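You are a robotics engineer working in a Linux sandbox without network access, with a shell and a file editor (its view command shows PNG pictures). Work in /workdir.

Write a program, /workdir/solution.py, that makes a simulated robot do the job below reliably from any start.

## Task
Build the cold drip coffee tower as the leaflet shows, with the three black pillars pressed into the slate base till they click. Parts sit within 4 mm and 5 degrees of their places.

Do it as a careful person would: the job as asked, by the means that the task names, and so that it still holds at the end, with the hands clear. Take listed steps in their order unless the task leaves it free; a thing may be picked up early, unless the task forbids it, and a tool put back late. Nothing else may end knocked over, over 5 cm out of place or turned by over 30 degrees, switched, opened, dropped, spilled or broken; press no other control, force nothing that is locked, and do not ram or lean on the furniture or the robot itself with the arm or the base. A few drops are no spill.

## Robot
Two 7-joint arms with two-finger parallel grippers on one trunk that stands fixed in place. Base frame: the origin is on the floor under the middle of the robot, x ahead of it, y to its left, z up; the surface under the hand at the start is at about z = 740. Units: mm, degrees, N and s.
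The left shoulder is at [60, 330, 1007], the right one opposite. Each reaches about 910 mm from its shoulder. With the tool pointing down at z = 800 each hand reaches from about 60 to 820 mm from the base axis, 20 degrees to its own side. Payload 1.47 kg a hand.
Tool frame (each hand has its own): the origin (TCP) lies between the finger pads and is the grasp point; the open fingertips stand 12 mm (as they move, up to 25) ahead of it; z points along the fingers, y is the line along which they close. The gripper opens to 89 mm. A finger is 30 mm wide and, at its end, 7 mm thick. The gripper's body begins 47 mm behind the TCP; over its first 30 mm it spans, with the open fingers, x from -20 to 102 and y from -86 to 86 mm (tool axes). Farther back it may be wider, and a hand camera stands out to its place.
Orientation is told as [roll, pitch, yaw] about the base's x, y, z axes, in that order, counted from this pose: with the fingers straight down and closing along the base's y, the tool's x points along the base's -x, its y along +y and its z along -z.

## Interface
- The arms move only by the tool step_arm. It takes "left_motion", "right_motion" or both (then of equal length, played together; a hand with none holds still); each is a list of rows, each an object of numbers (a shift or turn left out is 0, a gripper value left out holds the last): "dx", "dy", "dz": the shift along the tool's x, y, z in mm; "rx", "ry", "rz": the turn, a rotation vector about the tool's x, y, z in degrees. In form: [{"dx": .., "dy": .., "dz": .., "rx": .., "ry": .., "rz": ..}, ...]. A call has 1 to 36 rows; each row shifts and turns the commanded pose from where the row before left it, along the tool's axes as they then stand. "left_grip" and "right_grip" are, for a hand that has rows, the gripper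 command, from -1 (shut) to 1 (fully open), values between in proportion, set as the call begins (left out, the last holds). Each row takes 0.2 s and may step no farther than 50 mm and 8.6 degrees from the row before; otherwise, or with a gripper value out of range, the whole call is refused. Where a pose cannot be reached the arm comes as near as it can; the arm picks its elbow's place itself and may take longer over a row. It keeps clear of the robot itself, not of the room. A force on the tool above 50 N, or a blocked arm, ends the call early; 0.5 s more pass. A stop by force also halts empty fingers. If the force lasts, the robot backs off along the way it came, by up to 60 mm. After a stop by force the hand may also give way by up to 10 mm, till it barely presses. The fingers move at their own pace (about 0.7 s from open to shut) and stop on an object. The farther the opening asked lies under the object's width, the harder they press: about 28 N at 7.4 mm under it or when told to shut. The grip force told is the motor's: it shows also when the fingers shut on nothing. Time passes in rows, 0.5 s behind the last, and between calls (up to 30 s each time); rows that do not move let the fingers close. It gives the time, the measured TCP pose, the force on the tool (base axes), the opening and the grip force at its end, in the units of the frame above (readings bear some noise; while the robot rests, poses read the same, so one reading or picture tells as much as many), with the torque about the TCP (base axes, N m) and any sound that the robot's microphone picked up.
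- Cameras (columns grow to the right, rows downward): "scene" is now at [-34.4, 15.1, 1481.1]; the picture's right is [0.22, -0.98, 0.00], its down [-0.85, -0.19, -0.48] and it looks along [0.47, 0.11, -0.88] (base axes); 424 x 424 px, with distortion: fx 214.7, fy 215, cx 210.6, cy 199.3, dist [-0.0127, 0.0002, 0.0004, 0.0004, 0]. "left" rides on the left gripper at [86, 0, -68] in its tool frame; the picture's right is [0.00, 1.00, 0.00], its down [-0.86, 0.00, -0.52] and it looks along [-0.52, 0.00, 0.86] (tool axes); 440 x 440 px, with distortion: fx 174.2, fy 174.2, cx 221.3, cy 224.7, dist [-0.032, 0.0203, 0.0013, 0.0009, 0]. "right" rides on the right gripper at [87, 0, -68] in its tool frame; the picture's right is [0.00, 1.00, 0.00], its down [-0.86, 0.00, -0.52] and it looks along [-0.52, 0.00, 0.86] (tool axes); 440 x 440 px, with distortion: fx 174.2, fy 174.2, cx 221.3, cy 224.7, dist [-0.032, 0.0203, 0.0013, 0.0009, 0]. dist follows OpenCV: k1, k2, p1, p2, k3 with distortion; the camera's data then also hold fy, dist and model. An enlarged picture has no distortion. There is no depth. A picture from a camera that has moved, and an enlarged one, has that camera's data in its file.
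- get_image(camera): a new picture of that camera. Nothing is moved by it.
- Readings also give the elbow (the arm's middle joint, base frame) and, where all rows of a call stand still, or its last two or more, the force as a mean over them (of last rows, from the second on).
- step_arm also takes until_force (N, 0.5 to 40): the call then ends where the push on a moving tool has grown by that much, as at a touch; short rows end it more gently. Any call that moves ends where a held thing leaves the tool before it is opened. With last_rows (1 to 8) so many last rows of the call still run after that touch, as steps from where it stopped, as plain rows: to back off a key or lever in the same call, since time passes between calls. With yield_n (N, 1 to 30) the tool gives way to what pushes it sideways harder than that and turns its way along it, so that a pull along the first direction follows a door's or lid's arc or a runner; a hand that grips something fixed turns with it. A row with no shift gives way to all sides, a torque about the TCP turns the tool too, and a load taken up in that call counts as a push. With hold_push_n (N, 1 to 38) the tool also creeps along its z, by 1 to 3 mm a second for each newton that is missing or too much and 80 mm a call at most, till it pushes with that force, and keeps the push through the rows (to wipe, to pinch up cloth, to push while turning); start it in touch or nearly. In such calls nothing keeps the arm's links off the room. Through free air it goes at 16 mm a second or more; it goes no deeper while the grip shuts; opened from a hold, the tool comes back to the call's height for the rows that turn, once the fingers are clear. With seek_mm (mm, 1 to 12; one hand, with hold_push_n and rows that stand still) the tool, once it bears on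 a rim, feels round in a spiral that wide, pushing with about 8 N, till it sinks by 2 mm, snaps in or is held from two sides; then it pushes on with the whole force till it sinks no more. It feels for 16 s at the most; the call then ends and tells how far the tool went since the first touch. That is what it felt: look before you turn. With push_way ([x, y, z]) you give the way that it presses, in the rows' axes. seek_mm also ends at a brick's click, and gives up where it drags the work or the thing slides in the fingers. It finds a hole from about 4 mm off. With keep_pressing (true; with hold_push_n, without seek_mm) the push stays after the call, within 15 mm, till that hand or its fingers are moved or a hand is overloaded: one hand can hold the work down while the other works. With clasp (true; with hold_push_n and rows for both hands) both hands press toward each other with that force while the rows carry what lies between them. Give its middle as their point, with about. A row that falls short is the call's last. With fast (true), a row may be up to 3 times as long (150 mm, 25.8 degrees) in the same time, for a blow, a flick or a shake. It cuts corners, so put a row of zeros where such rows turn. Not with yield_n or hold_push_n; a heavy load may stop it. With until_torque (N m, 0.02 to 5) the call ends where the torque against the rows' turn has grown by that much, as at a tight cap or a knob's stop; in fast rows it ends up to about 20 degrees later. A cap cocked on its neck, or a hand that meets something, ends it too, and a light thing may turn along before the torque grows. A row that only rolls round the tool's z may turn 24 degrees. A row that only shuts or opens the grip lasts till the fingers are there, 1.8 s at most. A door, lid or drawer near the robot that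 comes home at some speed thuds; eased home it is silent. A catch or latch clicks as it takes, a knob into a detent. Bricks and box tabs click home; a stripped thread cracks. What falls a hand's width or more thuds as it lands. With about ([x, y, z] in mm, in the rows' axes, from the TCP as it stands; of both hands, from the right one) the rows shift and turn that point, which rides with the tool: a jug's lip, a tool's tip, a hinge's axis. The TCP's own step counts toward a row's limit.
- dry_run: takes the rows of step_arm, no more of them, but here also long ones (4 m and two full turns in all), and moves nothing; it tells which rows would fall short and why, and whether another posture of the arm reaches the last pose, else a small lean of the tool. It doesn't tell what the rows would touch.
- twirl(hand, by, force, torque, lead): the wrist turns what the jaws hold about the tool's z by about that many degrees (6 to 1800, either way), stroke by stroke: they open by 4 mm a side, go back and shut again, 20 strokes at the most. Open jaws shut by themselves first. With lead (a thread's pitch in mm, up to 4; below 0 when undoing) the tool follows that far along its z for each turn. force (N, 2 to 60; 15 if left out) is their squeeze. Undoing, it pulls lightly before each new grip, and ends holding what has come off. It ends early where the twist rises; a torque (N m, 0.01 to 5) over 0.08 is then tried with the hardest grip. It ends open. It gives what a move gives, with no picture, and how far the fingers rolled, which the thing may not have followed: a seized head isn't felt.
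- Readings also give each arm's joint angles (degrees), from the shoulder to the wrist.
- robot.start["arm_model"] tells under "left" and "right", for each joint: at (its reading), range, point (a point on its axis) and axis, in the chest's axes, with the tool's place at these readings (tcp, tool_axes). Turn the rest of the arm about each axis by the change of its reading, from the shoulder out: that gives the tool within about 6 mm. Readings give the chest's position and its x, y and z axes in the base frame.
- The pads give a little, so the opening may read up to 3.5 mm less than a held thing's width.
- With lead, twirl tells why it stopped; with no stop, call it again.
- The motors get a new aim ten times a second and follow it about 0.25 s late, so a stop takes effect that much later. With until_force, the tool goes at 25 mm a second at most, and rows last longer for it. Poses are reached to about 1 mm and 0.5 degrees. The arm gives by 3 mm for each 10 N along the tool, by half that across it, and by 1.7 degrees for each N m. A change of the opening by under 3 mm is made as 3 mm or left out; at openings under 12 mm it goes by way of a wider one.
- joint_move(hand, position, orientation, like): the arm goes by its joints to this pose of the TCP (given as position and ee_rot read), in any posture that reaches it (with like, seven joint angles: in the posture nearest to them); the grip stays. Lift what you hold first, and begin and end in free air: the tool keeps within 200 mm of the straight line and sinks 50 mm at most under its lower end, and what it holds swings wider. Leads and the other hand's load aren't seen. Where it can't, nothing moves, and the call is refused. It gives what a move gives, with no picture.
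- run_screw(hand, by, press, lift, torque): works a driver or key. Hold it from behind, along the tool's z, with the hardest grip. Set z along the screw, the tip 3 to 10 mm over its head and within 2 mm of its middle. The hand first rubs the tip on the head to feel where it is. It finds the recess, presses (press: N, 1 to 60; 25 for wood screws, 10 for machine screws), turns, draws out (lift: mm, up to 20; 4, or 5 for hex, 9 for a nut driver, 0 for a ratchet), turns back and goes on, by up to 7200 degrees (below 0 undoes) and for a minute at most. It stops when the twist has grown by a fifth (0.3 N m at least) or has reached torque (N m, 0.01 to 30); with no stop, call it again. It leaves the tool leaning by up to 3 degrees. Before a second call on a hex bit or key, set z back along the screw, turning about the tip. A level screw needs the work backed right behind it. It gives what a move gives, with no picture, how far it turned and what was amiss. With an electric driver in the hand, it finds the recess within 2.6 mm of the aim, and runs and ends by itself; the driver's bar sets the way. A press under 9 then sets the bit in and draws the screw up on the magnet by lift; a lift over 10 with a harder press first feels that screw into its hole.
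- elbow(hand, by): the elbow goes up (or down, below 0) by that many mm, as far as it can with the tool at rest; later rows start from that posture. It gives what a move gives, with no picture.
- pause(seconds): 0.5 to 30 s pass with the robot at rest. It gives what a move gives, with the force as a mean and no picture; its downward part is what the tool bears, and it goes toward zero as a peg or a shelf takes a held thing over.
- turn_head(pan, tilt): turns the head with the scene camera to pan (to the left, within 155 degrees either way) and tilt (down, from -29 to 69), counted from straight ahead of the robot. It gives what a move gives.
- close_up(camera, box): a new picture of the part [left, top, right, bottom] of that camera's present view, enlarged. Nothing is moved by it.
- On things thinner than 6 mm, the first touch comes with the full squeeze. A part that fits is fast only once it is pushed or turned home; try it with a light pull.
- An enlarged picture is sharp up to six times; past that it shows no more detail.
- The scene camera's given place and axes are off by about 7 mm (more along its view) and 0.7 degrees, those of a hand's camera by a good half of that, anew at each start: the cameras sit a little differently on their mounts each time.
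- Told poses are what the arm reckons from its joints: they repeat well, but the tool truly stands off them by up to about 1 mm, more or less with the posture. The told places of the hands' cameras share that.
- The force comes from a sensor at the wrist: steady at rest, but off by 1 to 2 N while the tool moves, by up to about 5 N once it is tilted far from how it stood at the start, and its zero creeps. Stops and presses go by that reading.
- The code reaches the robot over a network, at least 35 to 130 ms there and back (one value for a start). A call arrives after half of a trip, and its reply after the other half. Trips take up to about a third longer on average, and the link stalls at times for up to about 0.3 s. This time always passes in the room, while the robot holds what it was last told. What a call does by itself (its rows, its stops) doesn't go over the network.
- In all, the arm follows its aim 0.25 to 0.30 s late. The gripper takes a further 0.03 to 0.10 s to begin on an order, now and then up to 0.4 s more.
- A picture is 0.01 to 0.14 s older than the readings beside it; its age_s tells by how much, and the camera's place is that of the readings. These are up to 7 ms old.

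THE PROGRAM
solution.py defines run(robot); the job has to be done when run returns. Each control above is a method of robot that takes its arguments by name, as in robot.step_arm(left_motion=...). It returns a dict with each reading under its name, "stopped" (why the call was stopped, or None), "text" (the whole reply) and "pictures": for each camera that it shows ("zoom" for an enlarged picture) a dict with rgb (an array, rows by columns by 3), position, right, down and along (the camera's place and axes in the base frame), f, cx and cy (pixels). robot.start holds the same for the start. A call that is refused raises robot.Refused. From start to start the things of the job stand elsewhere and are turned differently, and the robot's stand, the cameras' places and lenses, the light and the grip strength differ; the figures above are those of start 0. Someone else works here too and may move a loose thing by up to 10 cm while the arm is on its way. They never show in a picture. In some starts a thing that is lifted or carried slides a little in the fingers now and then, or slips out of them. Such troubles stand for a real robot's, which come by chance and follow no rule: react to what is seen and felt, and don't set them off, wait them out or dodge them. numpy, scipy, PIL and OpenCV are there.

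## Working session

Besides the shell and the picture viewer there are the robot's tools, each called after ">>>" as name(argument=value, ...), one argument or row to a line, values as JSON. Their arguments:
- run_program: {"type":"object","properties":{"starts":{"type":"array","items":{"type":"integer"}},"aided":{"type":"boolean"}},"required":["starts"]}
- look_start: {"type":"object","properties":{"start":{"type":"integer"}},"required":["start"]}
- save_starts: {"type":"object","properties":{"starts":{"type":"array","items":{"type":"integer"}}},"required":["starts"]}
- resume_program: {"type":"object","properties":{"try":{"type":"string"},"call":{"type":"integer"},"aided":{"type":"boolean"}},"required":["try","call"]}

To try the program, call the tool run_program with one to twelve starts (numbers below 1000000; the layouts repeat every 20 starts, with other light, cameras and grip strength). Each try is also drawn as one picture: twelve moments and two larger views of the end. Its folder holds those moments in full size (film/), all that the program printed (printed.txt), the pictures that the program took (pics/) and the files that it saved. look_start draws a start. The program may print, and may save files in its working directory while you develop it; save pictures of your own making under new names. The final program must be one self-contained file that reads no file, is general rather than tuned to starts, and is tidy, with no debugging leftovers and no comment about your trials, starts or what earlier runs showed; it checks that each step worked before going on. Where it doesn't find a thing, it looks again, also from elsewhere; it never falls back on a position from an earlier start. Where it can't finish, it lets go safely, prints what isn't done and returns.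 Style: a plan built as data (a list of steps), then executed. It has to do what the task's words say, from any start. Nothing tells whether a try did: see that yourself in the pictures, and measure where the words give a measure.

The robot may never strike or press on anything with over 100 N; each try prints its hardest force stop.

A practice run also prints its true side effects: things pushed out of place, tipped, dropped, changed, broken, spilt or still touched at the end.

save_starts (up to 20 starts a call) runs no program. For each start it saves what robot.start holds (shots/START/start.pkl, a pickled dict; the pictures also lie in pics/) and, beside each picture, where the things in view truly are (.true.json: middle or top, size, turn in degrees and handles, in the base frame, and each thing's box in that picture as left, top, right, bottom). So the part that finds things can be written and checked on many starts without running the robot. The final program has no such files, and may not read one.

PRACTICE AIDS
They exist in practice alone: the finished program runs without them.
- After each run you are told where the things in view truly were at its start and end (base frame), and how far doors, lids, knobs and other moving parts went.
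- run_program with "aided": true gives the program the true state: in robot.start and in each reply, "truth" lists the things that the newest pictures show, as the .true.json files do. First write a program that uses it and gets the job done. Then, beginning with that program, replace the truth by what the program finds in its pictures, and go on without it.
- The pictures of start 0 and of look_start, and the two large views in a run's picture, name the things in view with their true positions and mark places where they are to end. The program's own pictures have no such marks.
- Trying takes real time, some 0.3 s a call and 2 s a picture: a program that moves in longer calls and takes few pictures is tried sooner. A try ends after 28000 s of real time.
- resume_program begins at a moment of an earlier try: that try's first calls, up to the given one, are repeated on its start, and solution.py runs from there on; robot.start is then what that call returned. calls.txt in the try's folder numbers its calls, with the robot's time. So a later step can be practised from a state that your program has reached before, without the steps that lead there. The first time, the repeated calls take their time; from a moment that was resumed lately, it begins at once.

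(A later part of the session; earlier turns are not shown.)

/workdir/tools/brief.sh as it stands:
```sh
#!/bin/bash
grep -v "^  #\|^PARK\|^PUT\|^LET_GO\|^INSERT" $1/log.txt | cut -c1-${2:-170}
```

```bash
cd /workdir && tools/brief.sh runs/014_start5 190 | head -120
```

```text
SURVEY    
    see[1] bamboo rack board share 0.62 n284 col 0.65 at [ 522.5 -102.7  743.3] tilt 0.0 err [   1.5 -527.7   -7.7] ttilt 0 1s
    see[1] bamboo rack board share 0.73 n115 col 0.24 at [517.  423.7 737.5] tilt 0.0 err [ -4.   -1.3 -13.5] ttilt 0 1s
    see[1] slate base share 0.56 n670 col 0.23 at [514.7 168.2 753.8] tilt 0.0 err [ 0.9  2.7 -1.2] ttilt 0 2s
    see[7] slate base share 0.74 n332 col 0.58 moved [ 0.1  0.5 -1.3] tilt 0.1 err [ 1.   3.2 -1.3] ttilt 0 1s
    see[7] slate base share 0.77 n288 col 0.49 moved [-2.5  0.3 -1.5] tilt 0.1 err [-1.6  3.  -1.5] ttilt 0 1s
    see[7] slate base share 0.78 n288 col 0.51 moved [-2.8 -0.1 -1.3] tilt 0.1 err [-1.9  2.5 -1.2] ttilt 0 1s
    see[7] slate base share 0.74 n308 col 0.61 moved [-1.7 -3.4 -1.3] tilt 0.1 err [-0.8 -0.7 -1.3] ttilt 0 1s
    see[7] slate base share 0.74 n332 col 0.58 moved [-0.2  0.  -0.2] tilt 0.0 err [-0.4  1.4 -0.1] ttilt 0 0s
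    see[7] slate base share 0.77 n288 col 0.49 moved [ 0.1  0.1 -0.2] tilt 0.2 err [-0.1  1.5 -0. ] ttilt 0 0s
    see[7] slate base share 0.78 n288 col 0.51 moved [0.  0.1 0.1] tilt 0.2 err [-0.2  1.4  0.2] ttilt 0 0s
    see[7] slate base share 0.74 n308 col 0.61 moved [-0.  -0.2  0.2] tilt 0.0 err [-0.2  1.2  0.3] ttilt 0 0s
  camera [ 1.9 -0.7 -1.8] [-0.23  0.04 -0.02] base err [-0.2  1.3  0.3] ttilt 0
    see[7] bamboo rack board share 0.75 n234 col 0.73 moved [-0.3 -1.7  0. ] tilt 0.0 err [   1.2 -529.4   -7. ] ttilt 0 0s
    see[7] brass pillar share 0.55 n329 col 0.77 at [412.2  -9.6 798.3] tilt 0.4 err [1.2 0.4 1.3] ttilt 0 1s
    see[7] brass pillar share 0.54 n337 col 0.73 at [521.7  -8.6 796.5] tilt 0.2 err [ 0.7  1.4 -0.5] ttilt 0 1s
    see[7] brass pillar share 0.42 n332 col 0.90 at [631.9  -8.9 797.8] tilt 0.5 err [0.9 1.1 0.8] ttilt 0 1s
    see[7] grounds cup share 0.56 n534 col 0.66 at [ 534.4 -188.1  796.4] tilt 1.3 err [ 1.4  0.9 -0.6] ttilt 0 4s
    see[7] water tank share 0.49 n711 col 0.49 at [ 630.  -187.9  801.9] tilt 0.4 err [1.  1.1 1.9] ttilt 0 2s
    see[7] tank lid share 0.61 n358 col 0.58 at [ 516.  -100.9  763.6] tilt 1.6 err [1.  1.1 0.6] ttilt 0 2s
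    see[7] drip screen share 0.54 n246 col 0.87 at [ 396.8 -203.1  759.8] tilt 1.6 err [-0.2 -0.1 -1.2] ttilt 0 1s
    see[7] glass beaker share 0.55 n918 col 0.45 at [ 605.4 -112.4  782.4] tilt 1.9 err [2.4 0.6 0.4] ttilt 0 1s
    see[13] slate base share 0.62 n309 col 0.42 moved [ 0.8 -6.9 -5. ] tilt 0.0 err [ 0.5 -5.5 -4.8] ttilt 0 1s
    see[13] slate base share 0.67 n288 col 0.34 moved [-5.1  0.2 -6.8] tilt 0.2 err [-5.4  1.5 -6.6] ttilt 0 1s
    see[13] slate base share 0.63 n291 col 0.35 moved [-4.8  0.4 -6.4] tilt 0.3 err [-5.1  1.8 -6.1] ttilt 0 1s
    see[13] slate base share 0.66 n308 col 0.41 moved [ 2.8  6.2 -4.9] tilt 0.1 err [ 2.5  7.5 -4.6] ttilt 0 1s
    see[13] slate base share 0.62 n308 col 0.42 moved [-0.  -0.  -0.1] tilt 0.0 err [0.3 1.1 0. ] ttilt 0 0s
    see[13] slate base share 0.67 n288 col 0.34 moved [-0.1 -0.1 -0.4] tilt 0.2 err [ 0.3  1.1 -0.2] ttilt 0 0s
    see[13] slate base share 0.64 n288 col 0.35 moved [-0.  -0.  -0.3] tilt 0.2 err [ 0.3  1.1 -0.1] ttilt 0 0s
    see[13] slate base share 0.66 n308 col 0.41 moved [ 0.1  0.1 -0.2] tilt 0.1 err [0.5 1.2 0. ] ttilt 0 0s
  camera [-0.6 -1.6 -7.6] [ 0.32 -0.16 -0.01] base err [0.4 1.1 0.1] ttilt 0
    see[13] bamboo rack board share 0.79 n265 col 0.54 moved [5.1 2.1 0. ] tilt 0.0 err [ 1.   0.9 -7. ] ttilt 0 0s
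    see[13] black pillar share 0.47 n359 col 0.46 at [634.1 329.7 813.3] tilt 0.6 err [ 3.1 -0.3 -1.7] ttilt 0 2s
    see[13] black pillar share 0.45 n361 col 0.45 at [412.4 329.3 814.9] tilt 0.5 err [ 1.4 -0.7 -0.1] ttilt 0 2s
    see[13] black pillar share 0.44 n358 col 0.39 at [522.8 329.6 814.7] tilt 0.9 err [ 1.8 -0.4 -0.3] ttilt 0 2s
    see[13] walnut deck share 0.64 n423 col 0.73 at [423.9 464.7 762.8] tilt 0.5 err [ 0.4 -0.2 -2.3] ttilt 0 1s
    see[13] walnut deck share 0.21 n409 col 0.56 at [619.1 494.8 764.8] tilt 0.5 err [ 0.6 29.7 -0.3] ttilt 0 1s
FAILURE in survey a walnut deck is not to be seen
SURVEY    
    see[15] bamboo rack board share 0.67 n268 col 0.66 at [ 523.3 -104.6  744.5] tilt 0.0 err [   2.3 -529.6   -6.5] ttilt 0 1s
    see[15] bamboo rack board share 0.63 n233 col 0.41 at [521.5 426.5 742.3] tilt 0.0 err [ 0.5  1.5 -8.7] ttilt 0 1s
    see[15] slate base share 0.55 n691 col 0.27 at [514.5 167.3 754.7] tilt 0.0 err [ 0.7  1.8 -0.3] ttilt 0 2s
    see[21] slate base share 0.74 n332 col 0.60 moved [-1.1 -0.4  0.1] tilt 0.1 err [-0.4  1.4  0.1] ttilt 0 1s
    see[21] slate base share 0.77 n288 col 0.47 moved [-1.  -0.4 -0. ] tilt 0.2 err [-0.3  1.4 -0.1] ttilt 0 1s
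    see[21] slate base share 0.76 n288 col 0.51 moved [-1.  -0.3 -0. ] tilt 0.1 err [-0.3  1.4 -0. ] ttilt 0 1s
    see[21] slate base share 0.73 n309 col 0.61 moved [-1.1 -0.7  0.4] tilt 0.1 err [-0.4  1.   0.4] ttilt 0 1s
    see[21] slate base share 0.74 n332 col 0.60 moved [-0.2  0.  -0. ] tilt 0.1 err [-0.5  1.3  0.1] ttilt 0 1s
    see[21] slate base share 0.77 n288 col 0.47 moved [ 0.1  0.1 -0.1] tilt 0.2 err [-0.2  1.4 -0. ] ttilt 0 1s
    see[21] slate base share 0.76 n288 col 0.51 moved [ 0.1  0.1 -0.1] tilt 0.1 err [-0.2  1.4  0. ] ttilt 0 1s
    see[21] slate base share 0.73 n309 col 0.61 moved [-0.1 -0.1  0.3] tilt 0.1 err [-0.4  1.1  0.4] ttilt 0 1s
  camera [ 2.  -0.5 -1.9] [-0.19  0.02 -0.02] base err [-0.3  1.3  0.2] ttilt 0
    see[21] bamboo rack board share 0.73 n234 col 0.71 moved [-0.8  0.4  0. ] tilt 0.0 err [   1.5 -529.1   -7. ] ttilt 0 0s
    see[21] brass pillar share 0.64 n336 col 0.61 at [411.7  -9.1 797.3] tilt 0.3 err [0.7 0.9 0.3] ttilt 0 1s
    see[21] brass pillar share 0.60 n335 col 0.78 at [521.9  -8.8 796.9] tilt 0.1 err [ 0.9  1.2 -0.1] ttilt 0 1s
    see[21] brass pillar share 0.48 n328 col 0.92 at [632.4  -8.6 797. ] tilt 0.0 err [ 1.4  1.4 -0. ] ttilt 0 1s
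    see[21] grounds cup share 0.46 n537 col 0.50 at [ 534.3 -188.2  796.5] tilt 0.9 err [ 1.3  0.8 -0.5] ttilt 0 3s
    see[21] water tank share 0.43 n712 col 0.55 at [ 630.3 -187.7  801. ] tilt 0.1 err [1.3 1.3 1. ] ttilt 0 1s
    see[21] tank lid share 0.59 n362 col 0.70 at [ 516.1 -100.9  765.6] tilt 0.7 err [1.1 1.1 2.6] ttilt 0 2s
    see[21] drip screen share 0.57 n246 col 0.87 at [ 397.7 -203.   760.5] tilt 0.6 err [ 0.7  0.  -0.5] ttilt 0 1s
    see[21] glass beaker share 0.51 n918 col 0.51 at [ 604.3 -112.1  780.1] tilt 0.8 err [ 1.3  0.9 -1.9] ttilt 0 1s
    see[27] slate base share 0.63 n308 col 0.42 moved [ 0.9 -0.  -0.2] tilt 0.0 err [0.5 1.2 0.1] ttilt 0 1s
    see[27] slate base share 0.66 n288 col 0.35 moved [ 0.5 -0.3 -0.4] tilt 0.2 err [ 0.1  0.9 -0.1] ttilt 0 1s
    see[27] slate base share 0.64 n291 col 0.35 moved [ 0.5 -0.1 -0.2] tilt 0.2 err [0.2 1.1 0. ] ttilt 0 1s
    see[27] slate base share 0.65 n308 col 0.43 moved [ 0.8 -0.2  0.2] tilt 0.1 err [0.5 1.1 0.5] ttilt 0 1s
    see[27] slate base share 0.63 n308 col 0.42 moved [ 0.1  0.2 -0.1] tilt 0.0 err [ 0.4  1.3 -0. ] ttilt 0 1s
    see[27] slate base share 0.66 n288 col 0.35 moved [-0.1 -0.1 -0.2] tilt 0.2 err [ 0.3  1.1 -0.2] ttilt 0 1s
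    see[27] slate base share 0.64 n291 col 0.35 moved [-0.1 -0.  -0.2] tilt 0.2 err [ 0.3  1.1 -0.1] ttilt 0 1s
    see[27] slate base share 0.65 n308 col 0.43 moved [ 0.2 -0.2  0.3] tilt 0.1 err [0.5 1.  0.3] ttilt 0 1s
  camera [-0.3 -1.8 -7.4] [ 0.3  -0.23 -0.02] base err [ 0.4  1.1 -0.1] ttilt 0
    see[27] bamboo rack board share 0.76 n234 col 0.52 moved [ 0.6 -0.6  0. ] tilt 0.0 err [ 1.   0.9 -7. ] ttilt 0 0s
    see[27] black pillar share 0.52 n359 col 0.48 at [633.2 331.1 815.1] tilt 0.6 err [2.2 1.1 0.1] ttilt 0 2s
    see[27] black pillar share 0.51 n357 col 0.41 at [412.3 329.8 814.7] tilt 0.3 err [ 1.3 -0.2 -0.3] ttilt 0 2s
    see[27] black pillar share 0.51 n358 col 0.32 at [523.  330.5 814.9] tilt 0.5 err [ 2.   0.5 -0.1] ttilt 0 2s
    see[27] walnut deck share 0.62 n423 col 0.66 at [424.  465.2 763.2] tilt 0.3 err [ 0.5  0.3 -1.8] ttilt 0 1s
    see[27] walnut deck share 0.37 n423 col 0.54 at [619.3 466.3 764.3] tilt 0.7 err [ 0.8  1.2 -0.9] ttilt 0 1s
CARRY_OUT beaker 
    see[28] glass beaker share 0.58 n459 col 0.66 moved [-1.1  0.   0.1] tilt 0.1 err [ 0.2  0.9 -0.2] ttilt 0 0s
    see[29] slate base share 0.68 n288 col 0.48 moved [-0.6  0.6  0.5] tilt 0.0 err [-0.2  1.7  0.4] ttilt 0 0s
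    see[30] glass beaker share 0.61 n435 col 0.66 moved [1.2 0.7 0.4] tilt 0.4 err [-0.2  0.9  0.3] ttilt 0 0s
LOWER right  
    see[31] glass beaker share 0.65 n363 col 0.70 moved [0.3 0.1 0.1] tilt 0.3 err [0.2 1.  0.7] ttilt 0 0s
    misplaced 1.2
CARRY_OUT first black pillar 
    see[32] black pillar share 0.59 n180 col 0.49 moved [-1.1 -0.4 -0.1] tilt 0.1 err [ 1.1  0.7 -0.1] ttilt 0 1s
    see[33] slate base share 0.60 n312 col 0.35 moved [ 0.6 -0.3 -0.3] tilt 0.0 err [0.4 1.4 0.1] ttilt 0 0s
    see[34] black pillar share 0.40 n166 col 0.54 moved [0.9 0.3 0.3] tilt 0.6 err [0.9 1.6 0.3] ttilt 1 0s
PRESS_HOME left  
STRAIGHTEN left first black pillar black pillar 
    see[35] slate base share 0.53 n273 col 0.35 moved [-0.2 -0.1 -0. ] tilt 0.0 err [0.1 1.3 0.1] ttilt 0 0s
    see[36] black pillar share 0.40 n174 col 0.68 moved [0.  0.3 0. ] tilt 0.3 err [1.5 1.3 0.3] ttilt 1 1s
    misplaced 1.1
CARRY_OUT second black pillar 
    see[37] black pillar share 0.54 n178 col 0.51 moved [-0.8  0.  -0. ] tilt 0.1 err [ 1.1  0.5 -0. ] ttilt 0 1s
    see[38] slate base share 0.59 n294 col 0.33 moved [ 0.1 -0.3 -0.1] tilt 0.0 err [ 0.3  1.1 -0. ] ttilt 0 0s
    see[39] black pillar share 0.48 n167 col 0.52 moved [ 0.7 -0.1 -0. ] tilt 0.3 err [-0.2  0.3 -0.3] ttilt 0 0s
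PRESS_HOME left  
STRAIGHTEN left second black pillar black pillar 
    see[40] slate base share 0.57 n245 col 0.26 moved [ 0.3 -0.4  0.1] tilt 0.0 err [0.6 0.7 0. ] ttilt 0 0s
    see[41] black pillar share 0.42 n161 col 0.66 moved [ 1.2  0.7 -0.1] tilt 0.6 err [ 1.2  0.4 -0.3] ttilt 2 1s
    misplaced 3.0
    see[42] slate base share 0.58 n248 col 0.28 moved [-0.1 -0.   0.1] tilt 0.0 err [0.4 0.7 0.1] ttilt 0 0s
    see[43] black pillar share 0.46 n165 col 0.66 moved [-1.1 -0.2 -0. ] tilt 0.3 err [ 0.7  0.2 -0.1] ttilt 1 1s
    misplaced 0.7
CARRY_OUT third black pillar 
    see[44] black pillar share 0.60 n178 col 0.51 moved [-0.1  0.6 -0. ] tilt 0.1 err [ 1.2  0.4 -0. ] ttilt 0 1s
    see[45] slate base share 0.60 n216 col 0.17 moved [ 0.4  0.6 -0.2] tilt 0.0 err [ 0.8  1.3 -0.1] ttilt 0 0s
    see[46] black pillar share 0.51 n170 col 0.49 moved [0.7 0.6 0.3] tilt 0.2 err [ 0.5  1.7 -0.5] ttilt 0 0s
PRESS_HOME left  
STRAIGHTEN left third black pillar black pillar 
    see[47] slate base share 0.58 n229 col 0.19 moved [-0.3 -0.4  0.1] tilt 0.0 err [0.5 0.9 0. ] ttilt 0 0s
    see[48] black pillar share 0.60 n169 col 0.60 moved [ 0.1 -1.  -0.1] tilt 0.5 err [ 0.6  0.2 -0.1] ttilt 1 1s
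    misplaced 1.6
CARRY_OUT lower deck 
    see[49] black pillar share 0.63 n175 col 0.51 moved [-0.4 -0.6 -0. ] tilt 0.3 err [ 1.1 -0.4  0.3] ttilt 0 0s
    see[49] black pillar share 0.46 n176 col 0.66 moved [0.3 0.5 0. ] tilt 0.4 err [ 1.   0.7 -0.1] ttilt 0 0s
    see[49] black pillar share 0.47 n163 col 0.67 moved [ 0.   0.2 -0. ] tilt 0.7 err [ 0.6  0.4 -0.2] ttilt 1 0s
    see[50] walnut deck share 0.37 n169 col 0.58 moved [-0.2 -0.6  0.2] tilt 0.1 err [0.6 0.7 0.2] ttilt 0 0s
FAILURE in close_on the left arm did not get through (stopped in row 11 (left hand): the force on the tool changed by as much as was asked; the commanded pose now lies on the row's line, as 
BACK_OFF 
CARRY_OUT lower deck 
```

View /workdir/runs/014_start0/film.png

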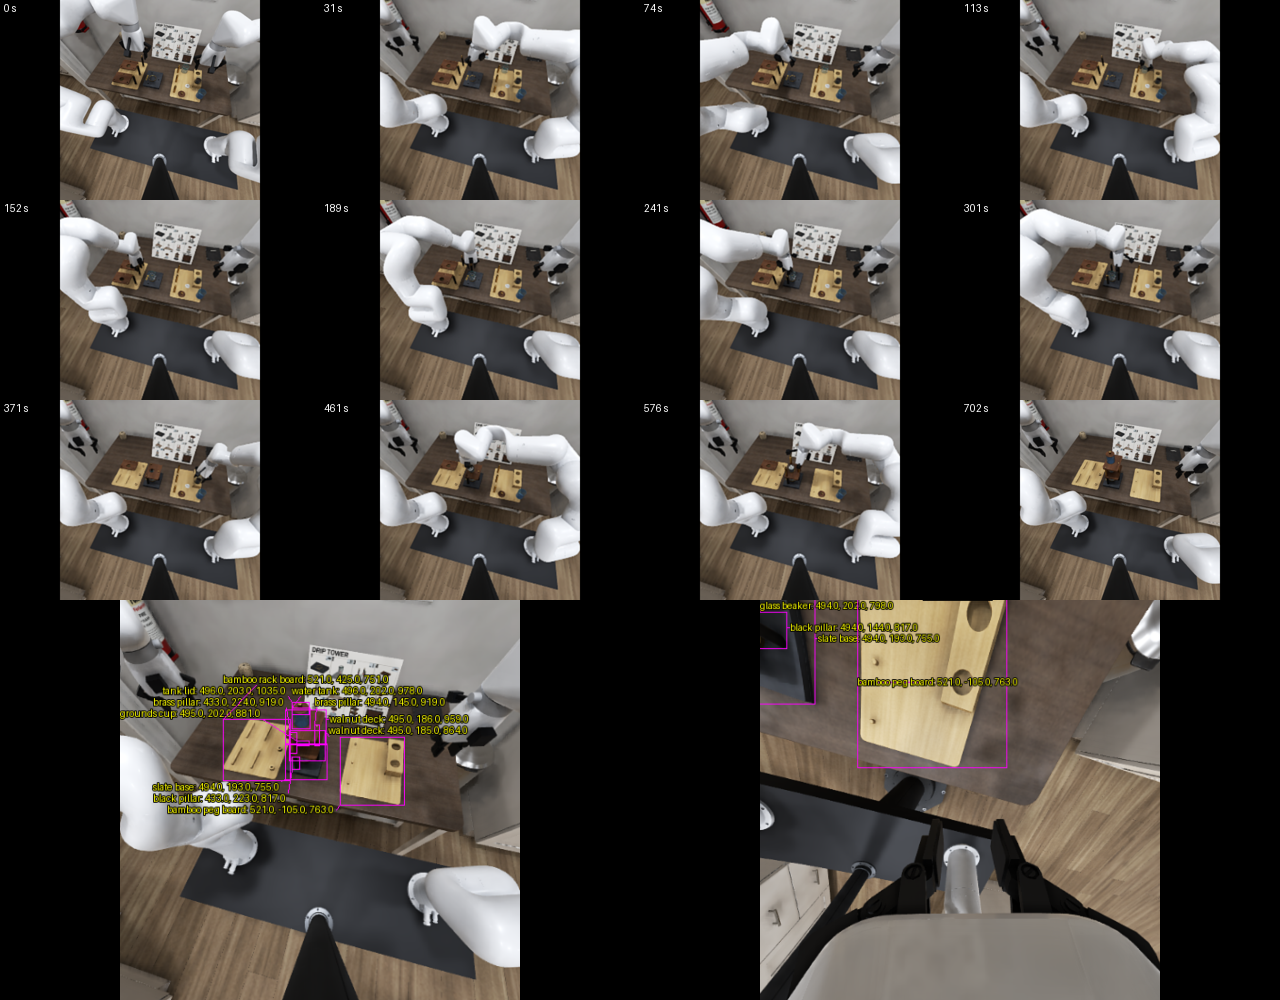

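```bash
cd /workdir && cat tools/data.py tools/shots.py; tools/brief.sh runs/014_start8 170 | sed -n '/first brass/,$p' | head -70
```

```text
"""Offline access to kept shots, with the current sources."""
import sys,glob,pickle,json,os,time,types
os.environ['OMP_NUM_THREADS']='1'; os.environ['OPENBLAS_NUM_THREADS']='1'
for f in sorted(glob.glob('/workdir/src/*.py')): exec(compile(open(f).read(),f,'exec'))
cv2.setNumThreads(1)
np.set_printoptions(suppress=True,precision=2,linewidth=200)
src=open('/workdir/tmp/dev_log.py').read()
exec(src[src.index('KINDS ='):src.index('class Spy')]); exec(src[src.index('def truth_pose'):src.index('SHOTS = []')])
log=lambda *a:None
RUNS=['011_start0']+[f'012_start{n}' for n in (21,42,66,87,109,133,156,179)]
class Run:
    def __init__(s,name):
        s.name=name; d=pickle.load(open(f'/workdir/runs/{name}/data.pkl','rb')); s.shots,s.calls,s.start=d['shots'],d['calls'],d['start']
        s.arms={k:Arm(s,k) for k in ('left','right')}; s.cams={k:Camera(s,a) for k,a in s.arms.items()}
        if os.path.exists(f'/workdir/tmp/cal_{name}.pkl'):
            for k,e in pickle.load(open(f'/workdir/tmp/cal_{name}.pkl','rb')).items(): s.cams[k].error=e
    def view(s,i):
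        h=s.shots[i]; s.arms[h['side']].opening=h['opening']; pic=dict(h['pic'])
        if 'dist' in pic:
            K=np.array([[pic['f'],0,pic['cx']],[0,pic['f'],pic['cy']],[0,0,1]]); pic['rgb']=cv2.undistort(pic['rgb'],K,np.array(pic['dist']))
        return View(s.cams[h['side']],pic)
    def world(s,i): return [Thing(KINDS[n],P) if n in KINDS else None for n,P in s.shots[i]['world']]
    def truth(s,i,kind,near):
        c=[(distance(truth_pose(t),near),truth_pose(t),t) for t in s.shots[i]['truth'] if t['name']==kind.name]
        return min(c,key=lambda x:x[0]) if c else (999,near,None)
    def tagged(s,tag,side=None): return [i for i,h in enumerate(s.shots) if h['tag']==tag and side in (None,h['side'])]
def draw(view,items,others=(),label='',S=2):
    im=cv2.resize(view.rgb.astype(np.uint8),None,fx=S,fy=S,interpolation=cv2.INTER_CUBIC)
    im=(255*(im/255.)**0.7).astype(np.uint8)
    for kind,pose in items:
        pt,px,nm,sh=(e[0] for e in view.contours(kind,pose[None])); sh=sh&view.in_sight(pt,others)
        m=view.edge_match(px,nm,1.5)
        for p,v in zip(px[sh],m[sh]): cv2.circle(im,(int((p.real+.5)*S*4-2),int((p.imag+.5)*S*4-2)),3*S,(0,255,0) if v>.4 else (255,0,0),-1,cv2.LINE_AA,2)
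    cv2.putText(im,label,(3,13*S),0,0.42*S,(255,255,0),S); return im
def sheet(ims,cols,S=None,out='/workdir/tmp/m.png'):
    ims=[cv2.resize(i,(S,S),interpolation=cv2.INTER_AREA) if S else i for i in ims]
    while len(ims)%cols: ims.append(ims[0]*0)
    cv2.imwrite(out,np.vstack([np.hstack(ims[i:i+cols]) for i in range(0,len(ims),cols)])[...,::-1])
"""python3 tools/shots.py RUN COLS SIZE idx... : montage of kept shots"""
import sys,pickle,cv2,numpy as np
d=pickle.load(open(f'/workdir/runs/{sys.argv[1]}/data.pkl','rb'))['shots']; cols,S=int(sys.argv[2]),int(sys.argv[3])
idx=[i for a in sys.argv[4:] for i in (range(*map(int,a.split(':'))) if ':' in a else [int(a)])]
ims=[]
for i in idx:
    if i>=len(d): continue
    im=cv2.resize(d[i]['pic']['rgb'],(S,S),interpolation=cv2.INTER_AREA); cv2.putText(im,f"{i} {d[i]['tag']} f{d[i]['pic']['f']:.0f}",(2,12),0,0.45,(0,255,0),1); ims.append(im)
while len(ims)%cols: ims.append(ims[0]*0)
cv2.imwrite('/workdir/tmp/m.png',np.vstack([np.hstack(ims[i:i+cols]) for i in range(0,len(ims),cols)])[...,::-1])
CARRY_OUT first brass pillar 
    see[48] brass pillar share 0.68 n164 col 0.79 moved [-0.9 -0.4  0. ] tilt 0.2 err [0.4 0.2 0.5] ttilt 0 0s
    see[49] black pillar share 0.69 n40 col 0.30 moved [-0.2 -0.6  0. ] tilt 0.8 err [-0.4 -0.2  0. ] ttilt 0 0s
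    see[50] brass pillar share 0.64 n157 col 0.36 moved [ 0.4 -0.4  0. ] tilt 0.4 err [ 0.1  0.3 -0.1] ttilt 1 0s
LOWER right  
    see[51] brass pillar share 0.73 n150 col 0.35 moved [-0.  0.  0.] tilt 0.1 err [ 0.5  0.7 -0.3] ttilt 0 0s
    misplaced 1.3
CARRY_OUT second brass pillar 
    see[52] brass pillar share 0.66 n163 col 0.78 moved [-0.8 -1.3  0.1] tilt 0.2 err [ 0.3 -0.6  0.6] ttilt 0 0s
    see[53] black pillar share 0.70 n42 col 0.36 moved [ 0.5 -0.1 -0. ] tilt 0.2 err [0.8 0.3 0.5] ttilt 0 0s
    see[54] brass pillar share 0.59 n150 col 0.56 moved [0.4 0.1 0.4] tilt 0.4 err [-0.3 -0.1 -0.4] ttilt 0 0s
LOWER right  
    see[55] brass pillar share 0.64 n163 col 0.60 moved [0.3 0.2 0. ] tilt 0.2 err [-0.1  0.1  0.1] ttilt 0 0s
    misplaced 0.9
CARRY_OUT third brass pillar 
    see[56] brass pillar share 0.67 n163 col 0.69 moved [-1.8 -0.3  0.1] tilt 0.2 err [-0.  -0.3  0.6] ttilt 0 0s
FAILURE in put the right arm did not get through (it fell short)
BACK_OFF 
CARRY_OUT third brass pillar 
FAILURE in put the right arm did not get through (it fell short)
BACK_OFF 
CARRY_OUT third brass pillar 
FAILURE in put the right arm did not get through (it fell short)
BACK_OFF 
CARRY_OUT third brass pillar 
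    see[57] black pillar share 0.78 n42 col 0.15 moved [-1.5 -0.3  0. ] tilt 0.5 err [-0.  -0.4  0.1] ttilt 0 0s
    see[58] brass pillar share 0.31 n164 col 0.25 moved [ 0.2 -0.7 -0.1] tilt 0.0 err [ 0.   0.  21.8] ttilt 3 0s
    see[58] brass pillar share 0.51 n160 col 0.35 moved [ 1.7  1.8 -9.6] tilt 7.8 err [ 1.6  2.6 12.2] ttilt 3 0s
FAILURE in put the right arm did not get through (it fell short)
BACK_OFF 
FAILURE in back_off the right arm did not get through (it fell short)
BACK_OFF 
CARRY_OUT third brass pillar 
    see[59] black pillar share 0.58 n42 col 0.22 moved [-0.1 -0.5  0. ] tilt 0.6 err [-0.1  0.1  0.1] ttilt 0 1s
    see[60] brass pillar share 0.41 n160 col 0.34 moved [0.2 0.2 0.2] tilt 1.3 err [ 0.8  0.7 12.4] ttilt 7 0s
LOWER right  
LOWER right  
LOWER right  
LOWER right  
FAILURE in put the third brass pillar does not go into its place
BACK_OFF 
CARRY_OUT third brass pillar 
    see[61] black pillar share 0.61 n40 col 0.27 moved [-0.2 -0.2  0. ] tilt 0.5 err [-0.3 -0.1  0.1] ttilt 1 0s
    see[62] brass pillar share 0.45 n157 col 0.30 moved [ 0.1  0.2 -0.4] tilt 0.7 err [ 2.1  1.6 12.1] ttilt 4 0s
LOWER right  
LOWER right  
LOWER right  
LOWER right  
FAILURE in put the third brass pillar does not go into its place
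BACK_OFF 
CARRY_OUT third brass pillar 
    see[63] black pillar share 0.59 n42 col 0.23 moved [ 0.2 -0.   0. ] tilt 0.6 err [-0.1 -0.1  0.1] ttilt 0 1s
    see[64] brass pillar share 0.41 n149 col 0.29 moved [-0.2  0.  -0.2] tilt 0.7 err [ 0.8  1.3 11.9] ttilt 5 0s
LOWER right  
LOWER right  
LOWER right  
LOWER right  
FAILURE in put the third brass pillar does not go into its place
WITHDRAW 
BACK_OFF 
```

```bash
cd /workdir && tools/brief.sh runs/014_start0 170 | sed -n '/CARRY_OUT beaker/,$p'
```

```text
CARRY_OUT beaker 
    see[14] glass beaker share 0.60 n447 col 0.77 moved [-1.  -0.  -0.1] tilt 0.3 err [-0.6 -0.4 -0.3] ttilt 0 0s
    see[15] slate base share 0.70 n287 col 0.74 moved [-0.4 -1.2 -0.1] tilt 0.0 err [-0.1 -0.8  0. ] ttilt 0 0s
    see[16] glass beaker share 0.61 n437 col 0.53 moved [ 0.5 -0.1 -0.3] tilt 0.4 err [-0.3 -0.9 -0.5] ttilt 0 0s
LOWER right  
    see[17] glass beaker share 0.69 n363 col 0.57 moved [-0.2  1.   0.5] tilt 0.4 err [-0.3 -0.4  0.1] ttilt 0 0s
    misplaced 2.0
CARRY_OUT first black pillar 
    see[18] black pillar share 0.65 n178 col 0.53 moved [-0.6 -0.4  0.1] tilt 0.3 err [ 0.5 -0.4  0.1] ttilt 0 1s
    see[19] slate base share 0.69 n308 col 0.59 moved [0.3 0.9 0.2] tilt 0.0 err [0.3 0.2 0.2] ttilt 0 0s
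    see[20] black pillar share 0.60 n168 col 0.44 moved [-0.8  0.1  0.5] tilt 0.2 err [-0.4 -0.1  1.2] ttilt 0 0s
PRESS_HOME left  
STRAIGHTEN left first black pillar black pillar 
    see[21] slate base share 0.70 n277 col 0.49 moved [-0.3 -0.6 -0.2] tilt 0.0 err [-0.  -0.4  0. ] ttilt 0 0s
    see[22] black pillar share 0.69 n175 col 0.59 moved [ 0.1  0.2 -0.1] tilt 1.0 err [0.5 0.4 0.8] ttilt 1 1s
    misplaced 2.7
    see[23] slate base share 0.70 n274 col 0.49 moved [-0. -0.  0.] tilt 0.0 err [-0.  -0.4  0. ] ttilt 0 0s
    see[24] black pillar share 0.68 n175 col 0.58 moved [-0.2 -0.2  0. ] tilt 0.5 err [-0.3 -0.3  0.6] ttilt 0 1s
    misplaced 1.0
CARRY_OUT second black pillar 
    see[25] black pillar share 0.70 n179 col 0.51 moved [-1.1 -1.9  0.1] tilt 0.3 err [ 0.3 -0.6  0.1] ttilt 0 1s
    see[26] slate base share 0.74 n246 col 0.34 moved [0.7 1.8 0.4] tilt 0.0 err [0.7 1.4 0.4] ttilt 0 0s
    see[27] black pillar share 0.54 n167 col 0.46 moved [-0.7  0.9  0.9] tilt 0.2 err [-0.5  1.   0.5] ttilt 0 1s
PRESS_HOME left  
STRAIGHTEN left second black pillar black pillar 
    see[28] slate base share 0.69 n237 col 0.44 moved [-0.1 -0.4 -0.3] tilt 0.0 err [0.6 1.  0.1] ttilt 0 0s
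    see[29] black pillar share 0.62 n174 col 0.49 moved [ 0.3  0.1 -0.1] tilt 1.3 err [-0.1  0.5  0.7] ttilt 2 1s
    misplaced 2.8
    see[30] slate base share 0.67 n237 col 0.45 moved [-0.  -0.2 -0.1] tilt 0.1 err [0.5 0.8 0.1] ttilt 0 0s
    see[31] black pillar share 0.64 n175 col 0.51 moved [ 0.3 -0.1 -0. ] tilt 0.2 err [-0.5  0.4  0.9] ttilt 0 0s
    misplaced 0.8
CARRY_OUT third black pillar 
    see[32] black pillar share 0.68 n178 col 0.59 moved [0.4 2.1 0.1] tilt 0.2 err [0.8 1.3 0.1] ttilt 0 0s
    see[33] slate base share 0.67 n251 col 0.55 moved [-0.1 -0.2 -0.1] tilt 0.1 err [ 0.4  0.6 -0. ] ttilt 0 0s
    see[34] black pillar share 0.57 n168 col 0.51 moved [ 0.2 -0.6  0.3] tilt 0.5 err [0.8 1.5 0.7] ttilt 0 0s
PRESS_HOME left  
STRAIGHTEN left third black pillar black pillar 
    see[35] slate base share 0.64 n237 col 0.50 moved [-0.3  0.  -0. ] tilt 0.0 err [ 0.1  0.6 -0.1] ttilt 0 0s
    see[36] black pillar share 0.62 n173 col 0.55 moved [-0.  -0.1 -0.1] tilt 1.1 err [0.7 1.2 0. ] ttilt 1 1s
    misplaced 2.4
    see[37] slate base share 0.62 n238 col 0.50 moved [-0.2  0.3  0.2] tilt 0.0 err [-0.1  0.9  0.1] ttilt 0 0s
    see[38] black pillar share 0.67 n174 col 0.55 moved [0.1 0.2 0.1] tilt 0.1 err [-0.   1.6 -0.1] ttilt 0 1s
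    misplaced 0.5
CARRY_OUT lower deck 
    see[39] black pillar share 0.63 n174 col 0.33 moved [0.5 1.4 0. ] tilt 0.2 err [0.2 1.1 0.6] ttilt 0 1s
    see[39] black pillar share 0.60 n174 col 0.54 moved [-0.1 -0.1 -0. ] tilt 0.2 err [-0.7  0.3  0.8] ttilt 0 0s
    see[39] black pillar share 0.66 n174 col 0.28 moved [ 0.3 -1.   0. ] tilt 0.3 err [ 0.3  0.6 -0. ] ttilt 0 0s
    see[40] walnut deck share 0.75 n166 col 0.61 moved [ 0.9 -0.3  0.5] tilt 0.2 err [ 0.7 -0.1  0.5] ttilt 0 0s
    see[41] black pillar share 0.62 n176 col 0.46 moved [-0.   0.6 -0. ] tilt 0.4 err [0.2 1.6 0.6] ttilt 0 1s
    see[41] black pillar share 0.00 n0 col 0.26 moved [0. 0. 0.] tilt 0.2 err [-0.7  0.3  0.8] ttilt 0 0s
    see[41] black pillar share 0.00 n0 col 0.29 moved [0. 0. 0.] tilt 0.3 err [ 0.3  0.6 -0. ] ttilt 0 0s
    see[42] walnut deck share 0.77 n140 col 0.34 moved [-0.5  0.7  0.9] tilt 0.3 err [-0.1  0.7  0.9] ttilt 0 0s
LOWER left  
    see[43] walnut deck share 0.78 n149 col 0.46 moved [ 0.3 -0.2 -0. ] tilt 0.3 err [ 0.2 -0.   1.1] ttilt 0 0s
    misplaced 1.4
CARRY_OUT grounds cup 
    see[44] grounds cup share 0.59 n251 col 0.44 moved [ 0.7 -0.  -0. ] tilt 0.3 err [ 0.5 -0.6  0.5] ttilt 0 0s
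    see[45] walnut deck share 0.67 n133 col 0.57 moved [ 0.1 -0.9 -0.3] tilt 0.2 err [ 0.1 -0.9  0.8] ttilt 0 0s
    see[46] grounds cup share 0.61 n250 col 0.30 moved [ 0.4  0.  -0.2] tilt 0.9 err [-0.4 -1.  -0.1] ttilt 1 1s
LOWER right  
    see[47] grounds cup share 0.61 n233 col 0.56 moved [0.  0.5 0. ] tilt 0.1 err [-0.1 -1.  -0.5] ttilt 0 0s
    misplaced 1.7
CARRY_OUT drip screen 
    see[48] drip screen share 0.67 n119 col 0.83 moved [ 1.7  1.  -0.1] tilt 0.3 err [ 0.1  0.4 -0.1] ttilt 0 0s
FAILURE in close_on the fingers missed the drip screen
BACK_OFF 
CARRY_OUT drip screen 
    see[49] drip screen share 0.05 n119 col 0.00 moved [-0.7 -0.5 -0. ] tilt 0.2 err [81.4 29.8 -0. ] ttilt 0 0s
FAILURE in fetch the drip screen is not where it was
BACK_OFF 
LOOK_FOR drip screen 
    see[51] drip screen share 0.00 n0 col 0.04 at [ 495.1 -114.6  587. ] tilt 0.0 err [  82.1   30.4 -174. ] ttilt 0 1s
    see[51] drip screen share 0.60 n205 col 0.95 at [ 412.3 -145.3  760. ] tilt 1.1 err [-0.7 -0.3 -1. ] ttilt 0 1s
    see[51] drip screen share 0.50 n201 col 0.93 at [ 415.8 -146.3  761. ] tilt 16.8 err [ 2.8 -1.3 -0. ] ttilt 0 1s
    see[51] drip screen share 0.35 n231 col 0.84 at [ 423.9 -149.7  767.5] tilt 52.0 err [10.9 -4.7  6.5] ttilt 0 1s
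    see[51] drip screen share 0.29 n239 col 0.75 at [ 410.8 -149.9  770.2] tilt 103.7 err [-2.2 -4.9  9.2] ttilt 0 1s
    see[51] drip screen share 0.55 n124 col 0.94 at [ 411.6 -150.1  753.6] tilt 139.5 err [-1.4 -5.1 -7.4] ttilt 0 1s
CARRY_OUT drip screen 
    see[52] drip screen share 0.68 n116 col 0.60 moved [ 0.4  0.2 -0.1] tilt 0.3 err [-0.4 -0.1 -0.1] ttilt 0 0s
    see[53] grounds cup share 0.59 n219 col 0.70 moved [0.5 0.2 0. ] tilt 0.0 err [ 0.4 -0.8 -0.5] ttilt 0 0s
    see[54] drip screen share 0.64 n93 col 0.27 moved [ 0.  -0.6 -0.1] tilt 0.4 err [-0.6 -0.6  0. ] ttilt 0 0s
LOWER right  
    see[55] drip screen share 0.59 n107 col 0.84 moved [-0.8  0.3  0. ] tilt 2.8 err [-0.5 -0.8  0.5] ttilt 0 0s
    misplaced 1.6
CARRY_OUT first brass pillar 
    see[56] brass pillar share 0.60 n165 col 0.78 moved [ 0.9 -1.1  0. ] tilt 0.3 err [ 0.6 -0.9  0.5] ttilt 0 0s
    see[57] black pillar share 0.78 n42 col 0.25 moved [ 0.7 -1.7  0. ] tilt 0.4 err [-0.1 -0.   0.6] ttilt 0 1s
    see[58] brass pillar share 0.64 n162 col 0.41 moved [ 0.3  0.  -0. ] tilt 0.1 err [-0.1 -0.2  0.5] ttilt 0 0s
LOWER right  
    see[59] brass pillar share 0.66 n154 col 0.53 moved [0.2 0.  0.1] tilt 0.1 err [ 0.5 -0.9 -0.5] ttilt 0 0s
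    misplaced 1.2
CARRY_OUT second brass pillar 
    see[60] brass pillar share 0.69 n164 col 0.73 moved [ 0.4 -0.5  0. ] tilt 0.1 err [ 0.2 -0.9  0.5] ttilt 0 0s
    see[61] black pillar share 0.64 n42 col 0.17 moved [0.1 0.1 0. ] tilt 0.2 err [-0.5  0.4  0.8] ttilt 0 0s
    see[62] brass pillar share 0.65 n162 col 0.48 moved [-0.2  0.   0.2] tilt 0.4 err [-0.4  0.3 -0.4] ttilt 0 0s
LOWER right  
    see[63] brass pillar share 0.63 n149 col 0.44 moved [-0.2  0.1  0. ] tilt 0.1 err [-0.7 -0.4 -0.4] ttilt 0 0s
    misplaced 1.1
CARRY_OUT third brass pillar 
    see[64] brass pillar share 0.57 n162 col 0.76 moved [0.2 0.6 0. ] tilt 0.3 err [0.1 0.3 0.5] ttilt 0 0s
    see[65] black pillar share 0.76 n42 col 0.12 moved [ 0.3 -0.6  0. ] tilt 0.4 err [ 0.6 -0.  -0. ] ttilt 0 1s
    see[66] brass pillar share 0.60 n162 col 0.31 moved [ 0.1 -0.2 -0. ] tilt 0.5 err [-0.3 -0.9 -0.5] ttilt 0 0s
LOWER right  
    see[67] brass pillar share 0.69 n149 col 0.44 moved [-0.4 -0.2  0.1] tilt 0.1 err [ 0.1 -1.2 -0.4] ttilt 0 0s
    misplaced 0.6
CARRY_OUT upper deck 
    see[68] brass pillar share 0.54 n156 col 0.39 moved [0.1 2.2 0. ] tilt 0.1 err [ 0.7  1.3 -0.4] ttilt 0 0s
    see[68] brass pillar share 0.58 n152 col 0.33 moved [-0.3  1.2  0.1] tilt 0.1 err [-0.   0.7 -0.3] ttilt 0 0s
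    see[68] brass pillar share 0.66 n160 col 0.32 moved [ 0.3  2.  -0.1] tilt 0.1 err [ 0.5  0.8 -0.4] ttilt 0 0s
    see[69] walnut deck share 0.78 n165 col 0.65 moved [ 0.9 -2.1  1. ] tilt 0.1 err [ 1.1 -0.5  1. ] ttilt 0 0s
    see[70] brass pillar share 0.67 n149 col 0.36 moved [-0.   0.4  0. ] tilt 0.1 err [ 0.7  1.6 -0.4] ttilt 0 0s
    see[70] brass pillar share 0.00 n0 col 0.10 moved [0. 0. 0.] tilt 0.1 err [-0.   0.7 -0.3] ttilt 0 0s
    see[70] brass pillar share 0.00 n0 col 0.14 moved [0. 0. 0.] tilt 0.1 err [ 0.5  0.8 -0.4] ttilt 0 0s
    see[71] walnut deck share 0.74 n139 col 0.40 moved [-0.1  0.6  1.5] tilt 0.2 err [0.4 0.  1.4] ttilt 0 0s
LOWER left  
    see[72] walnut deck share 0.77 n151 col 0.49 moved [-0.2 -0.1 -0.2] tilt 0.2 err [-0.5  0.1  1.1] ttilt 0 0s
    misplaced 1.8
CARRY_OUT water tank 
    see[73] water tank share 0.60 n356 col 0.71 moved [-0.   1.  -0.1] tilt 0.3 err [ 0.   0.4 -0.1] ttilt 0 0s
    see[74] walnut deck share 0.58 n162 col 0.53 moved [ 0.5 -1.  -0.3] tilt 0.2 err [-0.1 -0.9  0.8] ttilt 0 0s
    see[75] water tank share 0.51 n354 col 0.74 moved [ 0.1 -0.3  0.1] tilt 0.2 err [ 0.1 -0.8  0.2] ttilt 0 0s
LOWER right  
    see[76] water tank share 0.67 n180 col 0.71 moved [ 0.2  0.4 -0.2] tilt 0.1 err [-0.6 -0.3  0.1] ttilt 0 0s
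    misplaced 1.4
CARRY_OUT lid 
    see[77] tank lid share 0.68 n169 col 0.72 moved [ 0.3  0.5 -0.1] tilt 0.3 err [0.2 0.  0.4] ttilt 0 0s
    see[78] water tank share 0.56 n169 col 0.66 moved [ 0.2  0.2 -0.2] tilt 0.2 err [-0.4 -0.1 -0.1] ttilt 0 0s
    see[79] tank lid share 0.67 n149 col 0.35 moved [-0.2 -0.2  0.1] tilt 0.2 err [-0.1 -0.8 -0.3] ttilt 0 0s
LOWER right  
    see[80] tank lid share 0.61 n165 col 0.71 moved [ 0.2  0.1 -0. ] tilt 0.2 err [ 0.5 -0.7 -0.1] ttilt 0 0s
    misplaced 0.8
WITHDRAW 
BACK_OFF 
```

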